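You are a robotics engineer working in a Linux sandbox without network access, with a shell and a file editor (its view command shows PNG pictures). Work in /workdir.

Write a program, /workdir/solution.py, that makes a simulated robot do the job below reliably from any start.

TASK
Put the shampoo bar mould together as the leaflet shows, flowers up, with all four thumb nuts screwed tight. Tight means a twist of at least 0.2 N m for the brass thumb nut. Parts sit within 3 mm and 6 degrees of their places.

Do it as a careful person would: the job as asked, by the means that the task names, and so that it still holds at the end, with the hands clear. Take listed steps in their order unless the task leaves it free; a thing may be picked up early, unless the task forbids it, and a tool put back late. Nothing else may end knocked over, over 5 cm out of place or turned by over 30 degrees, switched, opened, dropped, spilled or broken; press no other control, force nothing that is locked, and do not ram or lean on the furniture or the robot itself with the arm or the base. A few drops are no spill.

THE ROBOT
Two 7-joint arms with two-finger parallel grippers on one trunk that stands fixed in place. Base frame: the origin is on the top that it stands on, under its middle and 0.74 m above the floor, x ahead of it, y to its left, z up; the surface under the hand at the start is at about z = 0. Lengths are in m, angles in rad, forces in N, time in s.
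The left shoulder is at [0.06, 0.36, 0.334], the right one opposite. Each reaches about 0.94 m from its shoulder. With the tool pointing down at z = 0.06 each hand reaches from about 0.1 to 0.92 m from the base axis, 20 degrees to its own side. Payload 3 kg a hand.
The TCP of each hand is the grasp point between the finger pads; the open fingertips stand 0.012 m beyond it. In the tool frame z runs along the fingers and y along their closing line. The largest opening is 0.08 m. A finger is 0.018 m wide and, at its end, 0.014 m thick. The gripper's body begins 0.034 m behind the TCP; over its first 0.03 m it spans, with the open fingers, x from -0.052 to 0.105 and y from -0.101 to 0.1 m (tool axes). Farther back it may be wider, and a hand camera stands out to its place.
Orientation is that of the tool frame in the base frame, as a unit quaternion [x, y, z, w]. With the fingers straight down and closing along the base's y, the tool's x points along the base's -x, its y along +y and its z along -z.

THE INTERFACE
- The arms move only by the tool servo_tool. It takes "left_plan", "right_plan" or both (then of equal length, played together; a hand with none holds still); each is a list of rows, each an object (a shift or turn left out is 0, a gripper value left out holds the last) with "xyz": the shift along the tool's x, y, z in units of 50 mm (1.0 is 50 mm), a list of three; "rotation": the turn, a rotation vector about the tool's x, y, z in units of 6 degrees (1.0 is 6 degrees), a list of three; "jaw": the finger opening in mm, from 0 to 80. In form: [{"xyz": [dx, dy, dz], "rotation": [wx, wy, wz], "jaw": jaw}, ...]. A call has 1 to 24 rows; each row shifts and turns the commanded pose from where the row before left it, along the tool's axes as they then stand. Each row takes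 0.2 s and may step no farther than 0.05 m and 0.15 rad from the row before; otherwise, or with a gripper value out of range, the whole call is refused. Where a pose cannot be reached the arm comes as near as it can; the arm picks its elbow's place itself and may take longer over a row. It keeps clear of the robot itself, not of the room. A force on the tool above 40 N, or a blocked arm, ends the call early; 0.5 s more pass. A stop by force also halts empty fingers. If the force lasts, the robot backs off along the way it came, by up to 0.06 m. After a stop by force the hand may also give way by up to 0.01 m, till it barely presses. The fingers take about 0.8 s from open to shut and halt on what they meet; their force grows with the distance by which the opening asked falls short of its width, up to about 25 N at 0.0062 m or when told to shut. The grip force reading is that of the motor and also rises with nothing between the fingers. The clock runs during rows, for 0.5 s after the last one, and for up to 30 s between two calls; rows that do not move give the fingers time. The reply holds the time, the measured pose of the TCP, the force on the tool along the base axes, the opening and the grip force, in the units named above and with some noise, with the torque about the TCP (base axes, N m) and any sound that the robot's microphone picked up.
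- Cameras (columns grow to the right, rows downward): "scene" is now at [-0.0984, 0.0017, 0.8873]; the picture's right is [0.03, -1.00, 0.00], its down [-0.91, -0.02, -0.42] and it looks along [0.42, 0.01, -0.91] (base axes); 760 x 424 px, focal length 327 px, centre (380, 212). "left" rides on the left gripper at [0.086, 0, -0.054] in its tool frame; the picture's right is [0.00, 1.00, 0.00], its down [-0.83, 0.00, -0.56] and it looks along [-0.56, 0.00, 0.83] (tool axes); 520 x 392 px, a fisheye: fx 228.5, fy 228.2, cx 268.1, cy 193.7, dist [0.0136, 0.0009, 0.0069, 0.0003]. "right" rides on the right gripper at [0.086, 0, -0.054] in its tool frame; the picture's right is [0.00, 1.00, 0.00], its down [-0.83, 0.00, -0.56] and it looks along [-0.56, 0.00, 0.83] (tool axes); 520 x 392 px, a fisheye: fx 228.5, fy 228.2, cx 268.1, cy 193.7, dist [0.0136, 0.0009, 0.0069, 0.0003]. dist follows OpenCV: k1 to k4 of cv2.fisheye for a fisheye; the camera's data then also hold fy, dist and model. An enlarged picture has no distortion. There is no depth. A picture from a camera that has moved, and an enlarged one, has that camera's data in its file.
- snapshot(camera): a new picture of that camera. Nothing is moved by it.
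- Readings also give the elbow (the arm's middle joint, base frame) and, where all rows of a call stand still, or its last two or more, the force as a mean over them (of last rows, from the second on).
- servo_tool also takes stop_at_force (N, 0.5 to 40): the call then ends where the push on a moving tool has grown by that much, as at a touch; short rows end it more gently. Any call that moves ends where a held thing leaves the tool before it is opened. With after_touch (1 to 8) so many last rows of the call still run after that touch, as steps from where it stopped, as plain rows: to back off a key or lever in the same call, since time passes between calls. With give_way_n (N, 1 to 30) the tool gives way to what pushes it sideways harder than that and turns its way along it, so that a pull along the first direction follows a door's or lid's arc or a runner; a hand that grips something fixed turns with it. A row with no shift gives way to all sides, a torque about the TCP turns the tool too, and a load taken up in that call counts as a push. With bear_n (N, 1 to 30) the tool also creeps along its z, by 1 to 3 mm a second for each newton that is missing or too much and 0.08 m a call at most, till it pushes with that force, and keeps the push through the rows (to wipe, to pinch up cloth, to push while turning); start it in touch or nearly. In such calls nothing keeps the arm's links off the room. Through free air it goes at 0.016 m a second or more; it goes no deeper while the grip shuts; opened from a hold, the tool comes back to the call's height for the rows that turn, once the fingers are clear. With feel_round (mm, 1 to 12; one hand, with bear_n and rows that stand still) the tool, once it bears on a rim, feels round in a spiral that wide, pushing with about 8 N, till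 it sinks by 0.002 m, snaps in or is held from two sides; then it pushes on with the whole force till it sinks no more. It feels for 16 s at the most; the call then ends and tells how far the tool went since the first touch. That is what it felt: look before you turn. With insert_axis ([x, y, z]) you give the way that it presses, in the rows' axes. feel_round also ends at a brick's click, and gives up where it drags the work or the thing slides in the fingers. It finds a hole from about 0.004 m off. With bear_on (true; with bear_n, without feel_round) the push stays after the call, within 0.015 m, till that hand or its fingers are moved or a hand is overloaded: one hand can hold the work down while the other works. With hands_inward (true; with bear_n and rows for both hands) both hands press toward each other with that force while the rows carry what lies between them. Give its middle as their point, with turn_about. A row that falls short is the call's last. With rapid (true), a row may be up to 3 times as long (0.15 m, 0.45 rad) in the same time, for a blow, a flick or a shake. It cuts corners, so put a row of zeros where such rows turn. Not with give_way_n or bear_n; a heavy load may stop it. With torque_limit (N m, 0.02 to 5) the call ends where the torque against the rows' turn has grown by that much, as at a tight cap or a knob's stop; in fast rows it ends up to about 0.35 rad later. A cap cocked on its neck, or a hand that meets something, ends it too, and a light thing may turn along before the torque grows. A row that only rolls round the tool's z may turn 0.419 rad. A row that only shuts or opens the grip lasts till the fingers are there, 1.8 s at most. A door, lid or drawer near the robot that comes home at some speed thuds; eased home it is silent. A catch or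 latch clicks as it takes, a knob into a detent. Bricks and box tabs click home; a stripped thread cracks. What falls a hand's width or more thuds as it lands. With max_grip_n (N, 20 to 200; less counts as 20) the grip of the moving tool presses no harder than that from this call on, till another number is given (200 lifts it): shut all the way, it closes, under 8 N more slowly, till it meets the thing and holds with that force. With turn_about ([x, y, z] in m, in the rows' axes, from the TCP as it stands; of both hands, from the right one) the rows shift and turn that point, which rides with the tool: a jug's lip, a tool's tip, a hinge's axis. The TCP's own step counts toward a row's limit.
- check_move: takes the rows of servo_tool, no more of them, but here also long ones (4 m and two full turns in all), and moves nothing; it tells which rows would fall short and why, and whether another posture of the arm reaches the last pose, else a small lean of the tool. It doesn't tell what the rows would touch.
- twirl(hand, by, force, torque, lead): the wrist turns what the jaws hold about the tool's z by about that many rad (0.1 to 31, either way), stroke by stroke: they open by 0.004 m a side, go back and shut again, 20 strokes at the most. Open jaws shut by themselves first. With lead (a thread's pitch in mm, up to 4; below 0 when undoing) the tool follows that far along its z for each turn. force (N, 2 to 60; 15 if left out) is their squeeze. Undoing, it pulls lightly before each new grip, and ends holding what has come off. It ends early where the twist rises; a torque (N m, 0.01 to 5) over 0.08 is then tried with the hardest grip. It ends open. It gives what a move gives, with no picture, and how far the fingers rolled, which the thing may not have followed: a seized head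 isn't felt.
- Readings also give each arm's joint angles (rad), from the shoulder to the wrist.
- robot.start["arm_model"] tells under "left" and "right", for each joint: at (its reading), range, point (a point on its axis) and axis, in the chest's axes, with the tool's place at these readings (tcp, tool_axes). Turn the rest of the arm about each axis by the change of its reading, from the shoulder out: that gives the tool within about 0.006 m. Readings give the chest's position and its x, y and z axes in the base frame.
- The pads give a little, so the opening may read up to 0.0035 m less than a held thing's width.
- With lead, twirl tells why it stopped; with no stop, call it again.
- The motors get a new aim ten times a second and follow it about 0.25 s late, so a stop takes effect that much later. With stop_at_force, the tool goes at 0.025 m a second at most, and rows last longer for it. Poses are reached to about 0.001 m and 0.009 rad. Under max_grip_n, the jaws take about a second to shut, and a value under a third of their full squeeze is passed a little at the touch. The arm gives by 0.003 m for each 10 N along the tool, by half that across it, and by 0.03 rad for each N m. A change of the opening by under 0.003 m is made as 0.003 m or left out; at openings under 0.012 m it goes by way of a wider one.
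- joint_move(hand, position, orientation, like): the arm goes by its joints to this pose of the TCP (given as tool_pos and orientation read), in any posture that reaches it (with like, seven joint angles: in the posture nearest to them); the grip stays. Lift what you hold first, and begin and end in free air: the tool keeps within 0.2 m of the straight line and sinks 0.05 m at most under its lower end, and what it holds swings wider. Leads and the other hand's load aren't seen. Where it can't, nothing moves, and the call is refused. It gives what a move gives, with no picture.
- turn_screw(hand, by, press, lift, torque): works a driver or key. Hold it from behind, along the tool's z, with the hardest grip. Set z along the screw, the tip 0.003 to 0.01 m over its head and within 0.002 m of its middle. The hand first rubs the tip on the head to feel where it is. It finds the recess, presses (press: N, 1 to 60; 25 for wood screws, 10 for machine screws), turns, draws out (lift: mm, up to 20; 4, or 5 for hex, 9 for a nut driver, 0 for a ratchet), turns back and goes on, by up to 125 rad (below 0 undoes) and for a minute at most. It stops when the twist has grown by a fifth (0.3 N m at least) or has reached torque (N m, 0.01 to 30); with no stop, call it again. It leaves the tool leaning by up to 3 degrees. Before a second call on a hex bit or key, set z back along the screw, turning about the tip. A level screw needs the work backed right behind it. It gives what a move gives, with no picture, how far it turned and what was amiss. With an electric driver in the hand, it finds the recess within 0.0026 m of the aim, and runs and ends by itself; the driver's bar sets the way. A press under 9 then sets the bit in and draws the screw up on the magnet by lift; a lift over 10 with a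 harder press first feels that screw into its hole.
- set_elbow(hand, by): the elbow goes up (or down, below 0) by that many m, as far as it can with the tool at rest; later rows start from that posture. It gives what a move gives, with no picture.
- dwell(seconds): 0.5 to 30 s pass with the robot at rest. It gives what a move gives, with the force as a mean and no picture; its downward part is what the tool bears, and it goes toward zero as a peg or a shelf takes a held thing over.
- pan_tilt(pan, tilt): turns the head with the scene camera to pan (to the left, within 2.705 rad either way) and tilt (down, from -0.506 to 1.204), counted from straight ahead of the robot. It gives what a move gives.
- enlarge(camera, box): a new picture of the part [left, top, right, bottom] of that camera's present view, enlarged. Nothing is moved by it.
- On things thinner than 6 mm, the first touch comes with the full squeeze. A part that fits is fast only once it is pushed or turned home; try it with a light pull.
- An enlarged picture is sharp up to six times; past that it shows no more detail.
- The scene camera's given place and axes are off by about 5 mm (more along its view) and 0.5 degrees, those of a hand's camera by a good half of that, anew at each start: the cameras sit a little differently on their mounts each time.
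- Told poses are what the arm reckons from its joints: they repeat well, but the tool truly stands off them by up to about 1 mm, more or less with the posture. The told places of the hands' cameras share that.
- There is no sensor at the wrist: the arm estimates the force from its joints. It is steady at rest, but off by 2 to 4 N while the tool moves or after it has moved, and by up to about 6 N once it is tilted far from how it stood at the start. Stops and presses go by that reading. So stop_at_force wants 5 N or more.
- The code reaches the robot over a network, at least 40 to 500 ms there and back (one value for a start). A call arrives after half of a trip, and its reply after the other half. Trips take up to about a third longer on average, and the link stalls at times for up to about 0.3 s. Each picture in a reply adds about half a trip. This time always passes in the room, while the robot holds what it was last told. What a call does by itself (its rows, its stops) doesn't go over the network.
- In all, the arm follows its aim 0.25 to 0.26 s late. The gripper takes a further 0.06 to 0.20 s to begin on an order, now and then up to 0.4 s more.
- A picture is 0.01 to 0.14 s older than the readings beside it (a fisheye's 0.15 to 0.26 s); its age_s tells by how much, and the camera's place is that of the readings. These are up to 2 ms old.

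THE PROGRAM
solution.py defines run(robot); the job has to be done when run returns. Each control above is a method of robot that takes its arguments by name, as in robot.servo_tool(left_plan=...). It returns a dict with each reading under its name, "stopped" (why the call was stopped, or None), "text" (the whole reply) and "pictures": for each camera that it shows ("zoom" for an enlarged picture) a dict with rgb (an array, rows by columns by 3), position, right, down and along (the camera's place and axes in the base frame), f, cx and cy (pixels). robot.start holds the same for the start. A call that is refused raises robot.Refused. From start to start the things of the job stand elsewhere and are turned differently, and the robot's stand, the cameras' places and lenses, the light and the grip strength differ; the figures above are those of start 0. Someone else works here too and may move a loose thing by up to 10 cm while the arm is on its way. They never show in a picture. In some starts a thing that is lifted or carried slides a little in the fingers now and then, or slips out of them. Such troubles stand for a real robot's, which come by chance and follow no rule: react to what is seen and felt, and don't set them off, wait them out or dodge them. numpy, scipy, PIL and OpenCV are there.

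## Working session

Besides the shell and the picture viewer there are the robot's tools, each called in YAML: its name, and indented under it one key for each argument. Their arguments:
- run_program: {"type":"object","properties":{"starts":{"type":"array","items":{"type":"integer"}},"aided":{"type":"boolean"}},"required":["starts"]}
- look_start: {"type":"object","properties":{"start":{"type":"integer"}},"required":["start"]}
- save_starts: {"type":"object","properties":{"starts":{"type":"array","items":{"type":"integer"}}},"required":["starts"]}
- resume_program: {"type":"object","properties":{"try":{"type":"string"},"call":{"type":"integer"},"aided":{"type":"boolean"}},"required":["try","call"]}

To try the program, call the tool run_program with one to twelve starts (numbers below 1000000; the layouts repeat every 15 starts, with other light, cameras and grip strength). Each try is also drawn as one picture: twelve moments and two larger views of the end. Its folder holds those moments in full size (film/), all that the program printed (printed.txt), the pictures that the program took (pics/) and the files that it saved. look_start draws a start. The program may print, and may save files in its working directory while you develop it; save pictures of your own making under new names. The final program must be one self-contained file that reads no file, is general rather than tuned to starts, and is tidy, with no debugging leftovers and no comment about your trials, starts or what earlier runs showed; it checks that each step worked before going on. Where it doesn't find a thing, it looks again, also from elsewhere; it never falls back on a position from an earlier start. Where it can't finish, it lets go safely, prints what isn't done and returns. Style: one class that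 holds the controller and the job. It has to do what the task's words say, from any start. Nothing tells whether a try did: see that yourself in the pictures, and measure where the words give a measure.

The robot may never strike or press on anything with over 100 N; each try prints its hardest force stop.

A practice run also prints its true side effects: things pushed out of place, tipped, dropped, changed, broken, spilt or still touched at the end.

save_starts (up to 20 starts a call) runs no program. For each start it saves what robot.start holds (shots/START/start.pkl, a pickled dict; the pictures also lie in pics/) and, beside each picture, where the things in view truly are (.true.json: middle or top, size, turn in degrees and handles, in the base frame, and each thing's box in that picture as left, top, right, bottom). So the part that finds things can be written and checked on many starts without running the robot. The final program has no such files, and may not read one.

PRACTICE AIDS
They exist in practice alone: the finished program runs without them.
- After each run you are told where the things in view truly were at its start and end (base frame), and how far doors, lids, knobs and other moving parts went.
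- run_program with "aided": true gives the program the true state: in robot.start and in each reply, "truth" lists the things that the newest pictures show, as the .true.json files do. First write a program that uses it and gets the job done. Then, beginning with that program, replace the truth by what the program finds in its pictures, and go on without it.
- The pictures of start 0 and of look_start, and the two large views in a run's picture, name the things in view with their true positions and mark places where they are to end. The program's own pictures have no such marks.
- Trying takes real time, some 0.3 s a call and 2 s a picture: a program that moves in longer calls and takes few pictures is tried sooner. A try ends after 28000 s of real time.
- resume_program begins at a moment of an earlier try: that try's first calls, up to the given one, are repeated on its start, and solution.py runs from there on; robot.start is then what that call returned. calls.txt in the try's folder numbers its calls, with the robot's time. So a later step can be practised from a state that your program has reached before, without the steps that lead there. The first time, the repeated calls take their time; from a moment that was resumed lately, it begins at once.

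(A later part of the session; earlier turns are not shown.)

```bash
cd /workdir && cat src/c_edges.py src/d_search.py
```

```text
# ---------------------------------------------------------------- measuring with edges

COLOUR_AXES = np.array([[0.45, 0.9, 0.55], [0.75, -0.9, 0.55], [0.35, 0.0, -1.1]], np.float32)
STEP = 0.5


def make_lens(picture):
    return Record(pose=camera_pose(picture), dist=picture.get("dist"),
                  size=np.array(picture["rgb"].shape[1::-1]),
                  focal=np.array([picture["f"], picture.get("fy", picture["f"])]),
                  centre=np.array([picture["cx"], picture["cy"]]) - 0.5)


def make_view(picture):
    """A picture with its camera, prepared for finding edges."""
    smooth = cv2.GaussianBlur(np.asarray(picture["rgb"], np.float32), (0, 0), 0.8)
    mixed = smooth @ COLOUR_AXES
    lit = cv2.blur(smooth.max(2), (9, 9)) > 8
    grain = np.median(np.linalg.norm(np.diff(mixed, axis=1), axis=2)[lit[:, 1:]])
    usable = cv2.erode(lit.astype(np.uint8), np.ones((9, 9)), borderValue=0) > 0
    return changed(make_lens(picture), rgb=smooth, mixed=mixed, grain=max(grain, 0.5),
                   usable=usable, screens=joined([]))


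def project(view, points):
    """Pixel coordinates of points in the base frame; far outside for those behind the camera."""
    local = (points - view.pose[:3, 3]) @ view.pose[:3, :3]
    if view.dist is None:
        scale = 1 / np.maximum(local[..., 2], 1e-4)
    else:
        radius = np.hypot(local[..., 0], local[..., 1]) + 1e-9
        angle = np.arctan2(radius, local[..., 2])
        scale = angle * np.polyval([*view.dist[::-1], 1], angle ** 2) / radius
    return local[..., :2] * scale[..., None] * view.focal + view.centre


def in_sight(view, pixels):
    column, row = np.moveaxis(np.clip(pixels, 0, view.size - 1).round().astype(int), -1, 0)
    return view.usable[row, column]


def read(image, pixels):
    """The image's values at an array of pixel coordinates with at least one row."""
    pixels = pixels.astype(np.float32)
    return cv2.remap(image, pixels[..., 0], pixels[..., 1], cv2.INTER_LINEAR,
                     borderMode=cv2.BORDER_REPLICATE)


def visible_edges(view, members, screens):
    """Where the view should show clean edges of the members, a list of (shape, pose)."""
    eye = view.pose[:3, 3]
    found = []
    for index, (form, pose) in enumerate(members):
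        vectors = form.edges[:, :18].reshape(-1, 6, 3) @ pose[:3, :3].T
        radius = form.edges[:, 18:]
        points = vectors[:, 0] + pose[:3, 3]
        points += radius * unit(np.cross(vectors[:, 1], eye - points))
        facing = np.einsum("nfi,ni->nf", vectors[:, 2:4], eye - points) > 0
        pixels = project(view, points)
        keep = (facing.any(1) | (radius[:, 0] != 0)) & in_sight(view, pixels)
        points, vectors, facing, pixels = points[keep], vectors[keep], facing[keep], pixels[keep]
        slope = np.stack([project(view, points + 1e-5 * axis) - pixels for axis in np.eye(3)], 2)
        along = np.einsum("nui,ni->nu", slope, vectors[:, 1]) / 1e-5
        normal = unit(along[:, ::-1] * [1, -1])
        pull = np.einsum("nu,nui->ni", normal, slope) / 1e-5
        widths = np.abs(np.einsum("nfi,ni->nf", vectors[:, 4:6], pull))
        blurred = (facing & (widths > 0.5) & (widths < 2.5)).any(1)
        others = [placed(other.boxes, at, 0.8 * MM)
                  for number, (other, at) in enumerate(members) if number != index]
        cover = joined([placed(form.boxes, pose, -0.25 * MM), screens, view.screens] + others)
        keep = ~blurred & ~hidden(points, eye, cover)
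        weight = np.minimum(1, np.linalg.norm(along, axis=1) * SPACING * MM / 3)
        found.append(np.column_stack([points, pixels, normal, pull, weight,
                                      np.full(len(points), index), ~facing.all(1)])[keep])
    found = np.vstack(found)
    return Record(points=found[:, :3], pixels=found[:, 3:5], normal=found[:, 5:7],
                  pull=found[:, 7:10], weight=found[:, 10], member=found[:, 11],
                  outline=found[:, 12] > 0)


def contrast(view, edges, reach):
    """How much of an edge the picture shows at each step across each sample, in units of grain."""
    offsets = np.arange(-reach - STEP, reach + 1.5 * STEP, STEP)
    if not len(edges.pixels):
        return np.zeros((0, len(offsets) - 2))
    track = edges.pixels[:, None] + offsets[:, None] * edges.normal[:, None]
    along = 1.5 * edges.normal[:, None, ::-1] * [1, -1]
    before, middle, after = (read(view.mixed, track + side * along) for side in (-1, 0, 1))
    mean = (before + middle + after) / 3
    across = np.linalg.norm(mean[:, 2:] - mean[:, :-2], axis=2) / (2 * STEP)
    lengthwise = np.linalg.norm(after - before, axis=2)[:, 1:-1] / 3
    return np.maximum(across - 0.7 * lengthwise, 0) / view.grain * in_sight(view, track[:, 1:-1])


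def certainty(strength):
    return strength ** 2 / (strength ** 2 + 3.0 ** 2)


def nearest_edges(view, edges, reach):
    """For each sample, the offset of the likeliest edge in pixels and how sure that edge is."""
    profile = contrast(view, edges, reach)
    offsets = np.arange(-reach, reach + STEP / 2, STEP)[1:-1]
    before, middle, after = profile[:, :-2], profile[:, 1:-1], profile[:, 2:]
    peaks = np.where((middle > before) & (middle >= after), middle, 0)
    best = (np.sqrt(peaks) * np.exp(-(offsets / reach) ** 2)).argmax(1)
    before, middle, after, peak = (values[np.arange(len(best)), best]
                                   for values in (before, middle, after, peaks))
    fine = np.clip((after - before) / (2 * (2 * middle - before - after) + 1e-9), -0.5, 0.5)
    return offsets[best] + STEP * fine, certainty(peak)


def leverage(edges, axes, about):
    """Pixels that each sample moves across its edge for each component of a twist."""
    return np.hstack([edges.pull @ axes, np.cross(edges.points - about, edges.pull) @ axes])


def best_twist(profile, rates, weight, doubt):
    """The twist within the doubt that lays the samples on the most edges, by random search."""
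    generator = np.random.default_rng(0)
    rows, middle = np.arange(len(profile)), profile.shape[1] // 2
    padded = np.pad(certainty(profile), ((0, 0), (1, 1))).astype(np.float32)
    seeds, width = np.zeros((1, 6)), 1.0
    for blur in (5.0, 3.0, 2.0, 1.0):
        table = cv2.GaussianBlur(padded, (0, 1), blur)
        tries = seeds[generator.integers(len(seeds), size=1200)]
        tries = np.vstack([seeds, tries + generator.normal(size=tries.shape) * doubt * width])
        columns = np.clip((tries @ rates.T / STEP).round().astype(int) + middle + 1,
                          0, padded.shape[1] - 1)
        score = table[rows, columns] @ weight * (1 - 0.006 * ((tries / doubt) ** 2).sum(1))
        seeds, width = tries[np.argsort(-score)[:12]], width * 0.35
    return seeds[0]


def spread(across, up, tilt, turn):
    """How far a pose may be off, from mm and degrees."""
    return np.array([across * MM, across * MM, up * MM, tilt * DEG, tilt * DEG, turn * DEG])


def fit(views, members, pose, doubt, screens=(), axes=np.eye(3), rough=True):
    """Fit the pose of a rigid group of members, each a (shape, pose in the group), to the views.

    The doubt says how far the pose may be off, along and about the axes.
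    """
    doubt, screens = np.array(doubt, float), joined(screens)
    middle = apply(members[0][1], members[0][0].middle)
    drift = np.zeros(6)

    def edges_in(view):
        return visible_edges(view, [(form, pose @ at) for form, at in members], screens)

    for scale in (1.0, 0.4) if rough else ():
        seen = [edges_in(view) for view in views]
        rates = np.vstack([leverage(edges, axes, apply(pose, middle)) for edges in seen])
        if len(rates) < 8:
            break
        reach = int(np.clip(2 * scale * np.linalg.norm(rates * doubt, axis=1).max(), 4, 70))
        profile = np.vstack([contrast(view, edges, reach) for view, edges in zip(views, seen)])
        weight = np.concatenate([edges.weight for edges in seen])
        thin = slice(None, None, len(rates) // 500 + 1)
        twist = best_twist(profile[thin], rates[thin], weight[thin], doubt * scale)
        pose, drift = nudged(pose, twist, axes, apply(pose, middle)), drift + twist
    for reach in (4, 3, 2.5, 2.5):
        seen = [edges_in(view) for view in views]
        rates = np.vstack([leverage(edges, axes, apply(pose, middle)) for edges in seen])
        offset, sure = np.hstack([nearest_edges(view, edges, reach)
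                                  for view, edges in zip(views, seen)])
        weight = np.concatenate([edges.weight for edges in seen])
        twist = robust_step(rates, offset, weight * sure, reach / 4, drift, doubt)
        pose, drift = nudged(pose, twist, axes, apply(pose, middle)), drift + twist
    agree = sure * (np.abs(offset - rates @ twist) < 1.2)
    share = weight[:, None] * rates ** 2
    return Record(pose=pose, amount=weight.sum(), support=agree @ weight / (weight.sum() + 1e-9),
                  by_axis=agree @ share / (share.sum(0) + 1e-9))


def robust_step(rates, offset, weight, tolerance, drift, doubt):
    """The step that best explains the offsets, with outliers damped and the doubt as a prior."""
    step = np.zeros(len(doubt))
    for _ in range(5):
        trust = weight / (1 + ((offset - rates @ step) / tolerance) ** 2)
        knowledge = rates.T @ (rates * trust[:, None]) + np.diag(doubt ** -2.0)
        step = np.linalg.solve(knowledge, rates.T @ (trust * offset) - drift / doubt ** 2)
    return step


def fit_mount(views, members, pose):
    """The correction of a hand camera's told pose that makes its views of one thing agree."""
    doubt = np.array([4 * MM] * 3 + [0.5 * DEG] * 3
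                      + [20 * MM, 20 * MM, 0.05 * MM, 0.05 * DEG, 0.05 * DEG, 5 * DEG])
    fits = [fit([view], members, pose, spread(5, 3, 0.3, 1.5)) for view in views]
    seen = [visible_edges(view, [(form, found.pose @ at) for form, at in members], joined([]))
            for view, found in zip(views, fits)]
    matches = [nearest_edges(view, edges, 2.5) for view, edges in zip(views, seen)]
    weight = np.concatenate([edges.weight * sure for edges, (_, sure) in zip(seen, matches)])
    mount, drift = np.eye(4), np.zeros(12)
    for tolerance in (20, 3, 1, 0.7):
        rates, misses = [], []
        for view, found, edges, (offset, _) in zip(views, fits, seen, matches):
            camera = changed(view, pose=view.pose @ mount)
            now = Record(pull=edges.pull, points=apply(pose @ inverse(found.pose), edges.points))
            misses.append(offset + ((edges.pixels - project(camera, now.points)) * edges.normal).sum(1))
            rates.append(np.hstack([-leverage(now, camera.pose[:3, :3], camera.pose[:3, 3]),
                                    leverage(now, np.eye(3), pose[:3, 3])]))
        rates, misses = np.vstack(rates), np.concatenate(misses)
        step = robust_step(rates, misses, weight, tolerance, drift, doubt)
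        mount = mount @ nudged(np.eye(4), step[:6], np.eye(3), np.zeros(3))
        pose, drift = nudged(pose, step[6:], np.eye(3), pose[:3, 3]), drift + step
    agree = np.abs(misses - rates @ step) < 1.2
    return Record(mount=mount, pose=pose, agreement=agree @ weight / (weight.sum() + 1e-9),
                  support=min(found.support for found in fits))




# ---------------------------------------------------------------- finding things by colour
# A colour is log(red / green), log(blue / green) and log(green), each less that of the mat.

CELL = 2 * MM
BENCH = np.stack(np.meshgrid(np.arange(-0.02, 0.64, CELL), np.arange(-0.56, 0.66, CELL),
                             indexing="ij"), -1)
COLOURS = {
    "mat": ((0.0, 0.0, -0.05), (0.025, 0.04, 0.4)),
    "table": ((0.18, -0.14, 0.3), (0.03, 0.05, 0.4)),
    "light wood": ((0.37, -0.35, 0.0), (0.05, 0.08, 0.4)),
    "dark wood": ((0.39, -0.18, -0.75), (0.07, 0.09, 0.35)),
    "pink": ((0.58, 0.19, 0.0), (0.12, 0.08, 0.4)),
    "pale": ((0.105, 0.025, 0.35), (0.04, 0.045, 0.4)),
    "cloth": ((-0.5, 0.05, -0.3), (0.12, 0.06, 0.5)),
    "brass": ((0.39, -1.25, -0.3), (0.1, 0.3, 0.5)),
}
PAINT = {"base": "light wood", "flower plate": "pink", "short wall": "dark wood",
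         "long wall": "light wood", "thumb nut": "brass", "clamp bar": "pale",
         "long divider": "pale", "short divider": "pale"}
KINDS = list(PAINT)[1:]


def colours_at(views, points):
    """The colour that one camera's views show at a grid of points; NaN where none shows it."""
    total, count = np.zeros(points.shape, np.float32), np.zeros(points.shape[:2] + (1,), np.float32)
    for view in views:
        pixels = project(view, points)
        shown = np.all((pixels > 0) & (pixels < view.size - 1), axis=-1) & in_sight(view, pixels)
        total += read(view.rgb, pixels) * shown[..., None]
        count += shown[..., None]
    red, green, blue = np.moveaxis(np.log(total / np.where(count > 0, count, np.nan) + 4), -1, 0)
    return np.stack([red - green, blue - green, green], -1)


def level(height):
    return np.dstack([BENCH, np.full(BENCH.shape[:2], height)])


def mat_colour(views):
    """The mat's colour in these views: that of the greenest of the large surfaces."""
    colours = colours_at(views, level(MAT * MM)[::3, ::3]).reshape(-1, 3)
    colours = colours[np.isfinite(colours[:, 0])]
    seeds = colours[::len(colours) // 400 + 1]
    alike = np.all(np.abs(seeds[:, None, :2] - colours[:, :2]) < (0.025, 0.05), axis=2)
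    counts = alike.sum(1)
    large = counts > 0.15 * counts.max()
    greenest = large & (seeds[:, 0] < seeds[large, 0].min() + 0.04)
    return np.median(colours[alike[np.argmax(counts * greenest)]], axis=0)


def materials(colours):
    """For each name in COLOURS, how likely each of the colours is to show it."""
    likely = {name: np.exp(-0.5 * (((np.nan_to_num(colours, nan=9) - mean) / width) ** 2).sum(-1))
              for name, (mean, width) in COLOURS.items()}
    total = sum(likely.values()) + 0.002
    return {name: (value / total).astype(np.float32) for name, value in likely.items()}


def make_sight(views):
    """One camera's views of the bench, with maps of the materials at any height."""
    mat = mat_colour(views)

    def at(points):
        return materials(colours_at(views, points) - mat)

    return Record(views=views, at=at, chart=functools.cache(lambda height: at(level(height))))


def find_patch(sight, material, height):
    """A box of this height round all that shows a material, its x pointing ahead, or None."""
    area = cv2.morphologyEx((sight.chart(MAT * MM)[material] > 0.5).astype(np.uint8), cv2.MORPH_OPEN,
                            np.ones((9, 9)))
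    count, labels, stats, _ = cv2.connectedComponentsWithStats(area)
    if count < 2:
        return None
    sizes = stats[:, cv2.CC_STAT_AREA] * (np.arange(count) > 0)
    points = BENCH[(sizes > 0.1 * sizes.max())[labels]]
    yaw = wrap(cv2.minAreaRect((points / MM).astype(np.float32))[2], 90) * DEG
    local = points @ frame(yaw=yaw)[:2, :2]
    low, high = local.min(0), local.max(0)
    pose, half = frame(yaw=yaw) @ frame([*(low + high) / 2, 0]), (high - low) / 2
    limits = np.r_[np.outer(half, [-1, 1]).ravel() / MM, 0, height]
    return Record(pose=pose, boxes=placed(blocks(limits), pose))


def matches(chart, size, count):
    """The level poses where a rectangle of this size covers the chart best and stands out of it."""
    half, border = np.array(size[:2]) / 2, 6 * MM
    reach = int((np.linalg.norm(half) + 2 * border) / CELL)
    offsets = np.stack(np.mgrid[-reach:reach + 1, -reach:reach + 1], -1) * CELL
    padded = np.pad(chart, reach)
    yaws = np.arange(0, np.pi, 3 * DEG if half[0] > 20 * MM else np.pi)
    best, best_yaw = np.full(chart.shape, -1.0), np.zeros(chart.shape)
    for yaw in yaws:
        outside = (np.abs(offsets @ frame(yaw=yaw)[:2, :2]) - half).max(-1)
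        inside = np.clip(0.5 - outside / CELL, 0, 1)
        ring = (outside > CELL) & (outside < CELL + border)
        kernel = (inside / inside.sum() - 0.7 * ring / ring.sum()).astype(np.float32)
        score = cv2.matchTemplate(padded, kernel, cv2.TM_CCORR)
        best, best_yaw = np.maximum(score, best), np.where(score > best, yaw, best_yaw)
    poses = []
    while len(poses) < count and best.max() > 0.2:
        cell = np.unravel_index(best.argmax(), best.shape)
        poses.append(frame([*BENCH[cell], 0], best_yaw[cell]))
        local = np.abs((BENCH - BENCH[cell]) @ poses[-1][:2, :2])
        best[np.all(local < np.maximum(half, 9 * MM), axis=-1)] = -1
    return poses


def resting_poses(form, pose, mat):
    """How a thing may rest at this place: on the mat, on the table or tipped over the mat's edge."""
    centre = apply(pose, form.middle)
    local = apply(inverse(mat.pose), centre)[:2]
    side = np.argmax(np.abs(local) - mat.half)
    beyond, outward = abs(local[side]) - mat.half[side], np.sign(local[side]) * mat.pose[:3, side]
    flat = frame(centre * [1, 1, 0], heading(pose))
    extent = (corners(placed(form.boxes, flat)) @ outward).max() - centre @ outward
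    margin, poses = 6 * MM, []
    if beyond < margin:
        poses.append(shifted(flat, MAT * MM * UP))
    if beyond > extent - margin:
        poses.append(flat)
    if -margin < beyond < extent + margin:
        tilt = np.arcsin(min(MAT * MM / (extent + np.clip(beyond, MM, extent)), 0.65))
        tipped = nudged(flat, np.r_[0, 0, 0, tilt * np.cross(UP, outward)], np.eye(3),
                        apply(flat, form.middle))
        poses.append(shifted(tipped, -corners(placed(form.boxes, tipped))[..., 2].min() * UP))
    return poses


def tilt_of(pose):
    return np.arccos(min(pose[2, 2], 1))


def sureness(found):
    """How well a picture bears out a fit, as a whole and in the least sure of its level ways."""
    return (found.support + found.by_axis[[0, 1, 5]].min()) / 2 * min(found.amount / 25, 1)


def fit_resting(views, form, pose, mat, across, screens):
    """The best fit of a thing that lies about near this pose."""
    members, fits = [(form, np.eye(4))], []
    for start in resting_poses(form, pose, mat):
        tipped = tilt_of(start) > 0.1 * DEG
        doubt = spread(across, 1 if tipped else 0.4, tilt_of(start) / DEG / 6 + 0.4, across / 2)
        fits.append(fit(views, members, start, doubt, screens, frame(yaw=heading(pose))[:3, :3]))
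    best = max(fits, key=sureness)
    if best.support > 0.45 and best.by_axis[0] < 0.55:
        doubt = spread(0.3, 0.2, 0.1, 0.1) + [2.5 * across * MM, 0, 0, 0, 0, 0]
        fits.append(fit(views, members, best.pose, doubt, screens, best.pose[:3, :3]))
    return max(fits, key=sureness)


def paint_share(sight, kind, pose):
    """The share of a thing's top that shows its colour at this pose."""
    shares = np.stack(np.mgrid[-0.4:0.4:9j, -0.3:0.3:3j, 1:1:1j], -1)[:, :, 0]
    return sight.at(apply(pose, shares * SHAPES[kind].size))[PAINT[kind]].mean()


def likely_places(sight, kind, count, alike):
    """Level poses where a thing's colour is seen and isn't that of the boxes that look alike."""
    size, eye = SHAPES[kind].size, sight.views[0].pose[:3, 3]
    height = round(MAT * MM + size[2] * (0.7 if "divider" in kind else 0.95), 3)
    foot = sight.chart(MAT * MM)
    chart = np.minimum(sight.chart(height)[PAINT[kind]], 1 - foot["mat"] - foot["table"])
    shown = chart > 0.1
    chart[shown] *= ~hidden(eye + (level(height)[shown] - eye) * eye[2] / (eye[2] - height), eye, alike)
    return matches(chart, size, count)


def find_room(sight):
    """The mat, the surfaces that things lie on and what else the hands have to keep clear of."""
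    patch, cloth = find_patch(sight, "mat", MAT), find_patch(sight, "cloth", 50)
    pad, sheet = SHAPES["mat"], SHAPES["leaflet"]
    mat = patch and fit(sight.views, [(pad, np.eye(4))], patch.pose, spread(6, 0.1, 0.05, 0.5))
    if not mat or mat.support < 0.25:
        raise RuntimeError("the mat isn't seen")
    mat.half = pad.size[:2] / 2
    behind = mat.pose @ frame([mat.half[0] + 6 * MM, 0, 0], 90 * DEG, 0, 30 * DEG)
    leaflet = placed(sheet.boxes, fit(sight.views, [(sheet, np.eye(4))], behind,
                                      spread(8, 0.1, 0.2, 1)).pose, MM)
    end = mat.half[1] / MM
    fences = blocks([(-800, 800, end + 175, end + 400, 0, 130),
                     (-800, 800, -end - 245, -end - 400, 0, 1000)])
    table = blocks([(-500, 1000, -1000, 1000, -50, 0)])
    return Record(mat=mat, bench=joined([placed(pad.boxes, mat.pose), table]), leaflet=leaflet,
                  fixtures=joined([leaflet, placed(fences, mat.pose)] + ([cloth.boxes] if cloth else [])))
```

```bash
cd /workdir && cat src/e_arm.py src/y_log.py
```

```text
# ---------------------------------------------------------------- the arms

HANDS = ("left", "right")
DOWNWARD = np.diag([-1.0, 1.0, -1.0, 1.0])
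FINGERTIP = 12 * MM
WIDE_OPEN = 80 * MM
REST = np.array([0.9, 0, -1.0, 1.25, 0, 1.89, 0])
JOINT_MARGIN = np.array([0.1, 0.1, 1.8, 0.02, 1.6, 0.1, 0.15])
HEAD_POST = blocks([(-27, 27, -27, 27, 0, 450), (-48, 48, -48, 48, 0, 20)])
PEDESTAL = blocks([(-150, 70, -92, 92, 0, 25), (-110, 55, -58, 58, 25, 145),
                   (-48, 48, -48, 48, 145, 300)])
PALM = blocks([(-20, 20, -92, 92, -110, -34), (-19, 19, -102, 102, -115, -42),
               (-53, -30, -17, 17, -86, -47), (76, 113, -17, 17, -85, -47),
               (30, 90, -8, 8, -100, -68), (-25, 25, -92, 92, -155, -115),
               (-42, 42, -42, 42, -280, -95)])


def other(hand):
    return HANDS[1 - HANDS.index(hand)]


@functools.cache
def fingers(opening):
    """The two fingers in the tool frame."""
    inner = opening / 2 / MM
    return blocks([(-wide, wide, side * inner, side * (inner + thick), low, high)
                   for wide, thick, low, high in ((9, 14, -4, 12), (10, 19, -12, -4),
                                                  (10.5, 27, -34, -12)) for side in (-1, 1)])


def jaw_row(opening):
    return {"jaw": float(min(opening, WIDE_OPEN) / MM)}


def still_rows(count):
    return [{"xyz": [0, 0, 0]} for _ in range(count)]


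def roll_rows(count, angle):
    return [{"rotation": [0, 0, angle / (6 * DEG)]} for _ in range(count)]


def pose_of(axes, position):
    pose = frame(position)
    pose[:3, :3] = Rotation.from_matrix(np.array(axes).T).as_matrix()
    return pose


def camera_pose(picture):
    return pose_of([picture["right"], picture["down"], picture["along"]], picture["position"])


def make_arm(start, hand):
    """An arm's joints and its camera's told mount, from what the robot says at the start."""
    model, chest = start["arm_model"][hand], pose_of(start["chest axes"], start["chest position"])
    tool = chest @ pose_of(model["tool_axes"], model["tcp"])
    points, limits = apply(chest, model["point"]), np.array(model["range"]).T
    side, lens = np.sign(points[1, 1]), make_lens(start["pictures"][hand])
    told = shifted(tool, np.array(start[hand + "_tool_pos"]) - tool[:3, 3])
    return Record(side=side, zero=np.array(model["at"]), points=points, tool=tool,
                  axes=unit(np.array(model["axis"]) @ chest[:3, :3].T),
                  low=limits[0] + JOINT_MARGIN, high=limits[1] - JOINT_MARGIN,
                  pedestal=placed(PEDESTAL, frame(points[1] * [1, 1, 0])),
                  lookout=frame(points[1] + [0.36, side * 0.01, 0.03], -side * 100 * DEG) @ DOWNWARD,
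                  aim=told, lens=lens, camera=inverse(told) @ lens.pose, mount=np.eye(4))


def forward(arm, angles):
    """The tool's pose and each joint's point and axis at these joint angles."""
    turns = Rotation.from_rotvec(arm.axes * (angles - arm.zero)[:, None]).as_matrix()
    turn, shift, points, axes = np.eye(3), np.zeros(3), [], []
    for point, axis, step in zip(arm.points, arm.axes, turns):
        points.append(turn @ point + shift)
        axes.append(turn @ axis)
        turn = turn @ step
        shift = points[-1] - turn @ point
    pose = np.eye(4)
    pose[:3, :3], pose[:3, 3] = turn, shift
    return pose @ arm.tool, np.array(points), np.array(axes)


def posture(arm, tool):
    """Joint angles that reach the pose with the elbow up, or None."""
    wrist = apply(tool, [0, 0, -0.2]) - arm.points[1]
    bearing = np.arctan2(wrist[1], wrist[0])
    middle = (arm.low[6] + arm.high[6]) / 2
    roll = middle + wrap(arm.side * (heading(tool @ DOWNWARD) - bearing) - middle)
    angles = np.array([-arm.side * bearing, 0.3, 0, 2.2, 0, 0.65, roll])
    for _ in range(16):
        pose, points, axes = forward(arm, angles)
        miss = np.r_[tool[:3, 3] - pose[:3, 3], 0.3 * turn_between(pose, tool)]
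        if np.linalg.norm(miss) < 2e-4:
            bent = angles[3] > 0.7
            return angles if bent and np.all((angles > arm.low) & (angles < arm.high)) else None
        rates = np.vstack([np.cross(axes, pose[:3, 3] - points).T, 0.3 * axes.T])
        step = rates.T @ np.linalg.solve(rates @ rates.T + 1e-4 * np.eye(6), miss)
        angles = angles + step * min(1, 0.5 / np.abs(step).max())
    return None


def limbs(arm, angles):
    """Boxes for the shoulder, the upper arm, the elbow, the forearm and the wrist."""
    _, points, axes = forward(arm, angles)
    boxes = []
    for first, last, hinge, reach, wide in ((1, 3, 1, 0, 0.115), (1, 3, 1, 1, 0.05),
                                            (3, 5, 3, 0, 0.11), (3, 5, 5, 1, 0.05),
                                            (5, 6, 5, 1, 0.045)):
        span = points[last] - points[first]
        thin = unit(np.cross(span, axes[hinge]))
        sides = np.column_stack([unit(span), np.cross(thin, unit(span)), thin])
        boxes.append(np.r_[points[first] + reach * span / 2,
                           reach * np.linalg.norm(span) / 2 + 0.045, wide, 0.045, sides.ravel()])
    return np.array(boxes)


def parked_boxes(arm, margin):
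    """An arm at rest, with a margin round its limbs. Its shoulder is turned out of the way."""
    return joined([arm.pedestal, placed(limbs(arm, REST), np.eye(4), margin)])


@functools.cache
def grips(kind):
    """Ways to hold a part from above, the plainest first. A grip's pose is the tool's in the part."""
    length, width, height = SHAPES[kind].size / MM
    levels = [2.5, 5.0, 7.5] if height < 20 else [height - 18, height - 12, height - 8]
    rolls = (0, -6, 6, -9, 9) if width < 6 else (0, -9, 9) if 15 < width < 30 else (0,)
    if kind == "thumb nut":
        offsets, turns, pitches = (0,), range(0, 360, 15), (0, -15, 15, -25, 25, -35, 35, -45, 45)
    else:
        spans = (0, 14, 27, 42, length / 2 - 24, length / 2 - 8, length / 2)
        offsets = sorted({side * span for span in spans for side in (-1, 1)})
        turns, pitches = (0, 180), (0, -12, 12, -24, 24)
    found = []
    for offset, level, turn, pitch, roll in itertools.product(offsets, levels, turns, pitches, rolls):
        tip = np.array([offset, 0, level + 9 * abs(np.sin(pitch * DEG))]) * MM
        pose = frame(tip, turn * DEG, pitch * DEG) @ DOWNWARD @ frame([0, 0, -FINGERTIP])
        found.append(Record(pose=pose, roll=roll * DEG, offset=offset * MM, pitch=pitch * DEG,
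                            cost=abs(offset) / 20 + 1.5 * levels.index(level) + abs(pitch) / 6 + abs(roll) / 4))
    return sorted(found, key=lambda grip: grip.cost)




# ================================================================ development only
import pickle, traceback, time as _time, sys, base64, zlib
np.set_printoptions(precision=1, suppress=True, linewidth=220)
LOG = open("log.txt", "w")
def log(*a):
    print(*a, file=LOG, flush=True)
def six(T): return np.r_[T[:3, 3] * 1000, np.degrees(Rotation.from_matrix(T[:3, :3]).as_euler("ZYX"))]
NAMES = {"mould base": "base", "brass thumb nut": "thumb nut"}
COUNT = Record(calls=0, views=0, fits=[], truth=None)
CAP = 1e9
MAX_MISHAPS = 9
QUIET = {"fit_mount"}
_make_view, _fit = make_view, fit
def make_view(picture):
    view = _make_view(picture)
    view.number = COUNT.views = COUNT.views + 1
    pickle.dump({**{k: v for k, v in picture.items() if k != "rgb"}, "jpg": cv2.imencode(".png", np.asarray(picture["rgb"]))[1], "truth": COUNT.truth}, open("v%03d.pkl" % view.number, "wb"))
    return view
def kind_of(form): return next((k for k, v in SHAPES.items() if v is form), "?")
def truths(kind): return [x for x in COUNT.truth or () if NAMES.get(x["name"], x["name"]) == kind]
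def versus(kind, pose):
    c, th = apply(pose, SHAPES[kind].middle + (0.0352 * UP if kind == "base" else 0)), truths(kind)
    if not th: return ""
    x = min(th, key=lambda x: np.linalg.norm(c - x["centre"]))
    return "truth-est %s yaw %.1f tilt %s" % ((x["centre"] - c) * 1000, wrap(x["yaw"] - heading(pose) / DEG, 180), x["tilt"])
def fit(views, members, pose, doubt, screens=(), axes=np.eye(3), rough=True):
    r = _fit(views, members, pose, doubt, screens, axes, rough)
    callers = [sys._getframe(k).f_code.co_name for k in (1, 2, 3)]
    if set(callers) & QUIET: return r
    kind = kind_of(members[0][0])
    COUNT.fits.append(dict(views=[(v.number, v.pose, v.screens) for v in views], members=[(kind_of(f), a) for f, a in members], pose=pose, doubt=doubt, screens=list(screens), axes=axes, rough=rough, result=r.pose))
    d = np.r_[axes.T @ (r.pose[:3, 3] - pose[:3, 3]) * 1000, np.degrees(axes.T @ turn_between(pose, r.pose))]
    who = next((c for c in callers if c not in ("fit_resting", "<genexpr>", "<listcomp>", "near")), "")
    log("    fit#%d v%s %s %s %s d %s sup %.2f sure %.2f n %.0f" % (len(COUNT.fits) - 1, ",".join(str(v.number) for v in views), who, kind, six(r.pose), d, r.support, sureness(r), r.amount), versus(kind, r.pose))
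    return r
class Quit(Exception): pass
STATE = "arms body head_error working held room base holders loose fitted refused".split()

class Logged(MouldAssembler):
    mishaps = 0
    def call(self, control, **a):
        if self.reading["time"] > CAP: raise Quit("time cap")
        try:
            r = super().call(control, **a)
        except RuntimeError as e:
            COUNT.calls += 1
            log("  REFUSED", e, a if control == "joint_move" else ""); raise
        COUNT.calls += 1
        if r.get("truth") is not None and r.get("pictures"): COUNT.truth = r["truth"]
        h = a.get("hand") or next((h for h in HANDS if h + "_plan" in a), None)
        if h:
            extra = {k: v for k, v in a.items() if k not in ("hand", "position", "orientation", "like") and "plan" not in k}
            if "like" in a and np.abs(self.angles(h) - a["like"]).max() > 0.1: extra["unlike"] = (self.angles(h) - a["like"]).round(2).tolist()
            t = r["text"]
            log("  %d %.1fs %s %s %s w %.1f F %s T %s %s %s" % (COUNT.calls, r["time"], control[:5], h[0], six(self.tool(h) @ DOWNWARD), self.opening(h) * 1000, np.array(r[h + "_contact_force"]), np.round(r[h + "_wrist_torque"], 2).tolist(), extra or "", "STOP " + r["stopped"][:110] if r["stopped"] else ""))
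            odd = [l for l in t.split("\n") if l and not l.startswith(("left_", "right_", "time", "chest", "head", "truth", "right joints", "left joints", "hardest", "stops so", "stopped in"))]
            if odd: log("      |", " / ".join(odd)[:600])
        return r
    def take(self, plan):
        log("TAKE", plan.part.kind, six(plan.part.pose), plan.hand, "grip", six(plan.grip.pose @ DOWNWARD), "roll %.0f cost %.1f open %.0f/%.0f drop %.1f" % (plan.grip.roll / DEG, plan.cost, plan.pick.opening / MM, plan.put.opening / MM, plan.put.height / MM), "goal", six(plan.goal))
        return super().take(plan)
    def survey(self):
        super().survey()
        log("SURVEY missing", [k for k in KINDS if self.missing(k)])
        for p in self.loose: log("     ", p.kind, six(p.pose), versus(p.kind, p.pose))
    def measure_seated(self, hand, seat, doubt):
        pose = super().measure_seated(hand, seat, doubt)
        log("    proud %.1f" % (self.proud(seat, pose) / MM))
        return pose
    def persist(self, step):
        name = getattr(step, "func", step).__name__
        kind = step.args[0].kind if hasattr(step, "args") else ""
        def logged():
            try:
                step()
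            except RuntimeError as e:
                log("MISHAP", e, [(x["centre"], x["yaw"], x["tilt"]) for x in truths(kind)]); print("mishap at call", COUNT.calls, name, kind, ":", e)
                self.mishaps += 1
                if self.mishaps > MAX_MISHAPS: raise Quit("too many mishaps")
                raise
        t = _time.time()
        try:
            return super().persist(logged)
        finally:
            pickle.dump(COUNT.fits, open("fits.pkl", "wb"))
            pickle.dump({k: getattr(self, k) for k in STATE}, open("state%03d.pkl" % COUNT.calls, "wb"))
            log("DONE", name, kind, "fitted", self.fitted, "call", COUNT.calls, "t %.0f real %.0f s" % (self.reading["time"], _time.time() - t))
    def recover(self):
        try:
            super().recover()
        except RuntimeError as e:
            log("RECOVERY FAILED", e); print("recovery failed at call", COUNT.calls, e); raise
    def calibrate(self, hand):
        super().calibrate(hand)
        log("MOUNT", hand, six(self.arms[hand].mount), six(self.base))

def revive(robot, blob, cls=None):
    job = (cls or Job).__new__(cls or Job)
    job.robot, job.reading = robot, robot.start
    vars(job).update(pickle.loads(zlib.decompress(base64.b64decode(blob))))
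    if "left_tool_pos" not in job.reading: job.call("dwell", seconds=0.5)
    for h in HANDS: job.arms[h].aim = job.tool(h)
    return job

def main(robot):
    job = Job(robot)
    return job, job.work

def run(robot):
    job, work = main(robot)
    try:
        work()
    except Quit as e:
        print("QUIT", e)
    except Exception:
        print(traceback.format_exc()[-900:])
    print("fitted", job.fitted, "calls", COUNT.calls, "views", COUNT.views, "time", job.reading["time"])
    pickle.dump(COUNT.fits, open("fits.pkl", "wb"))
Job = Logged
```

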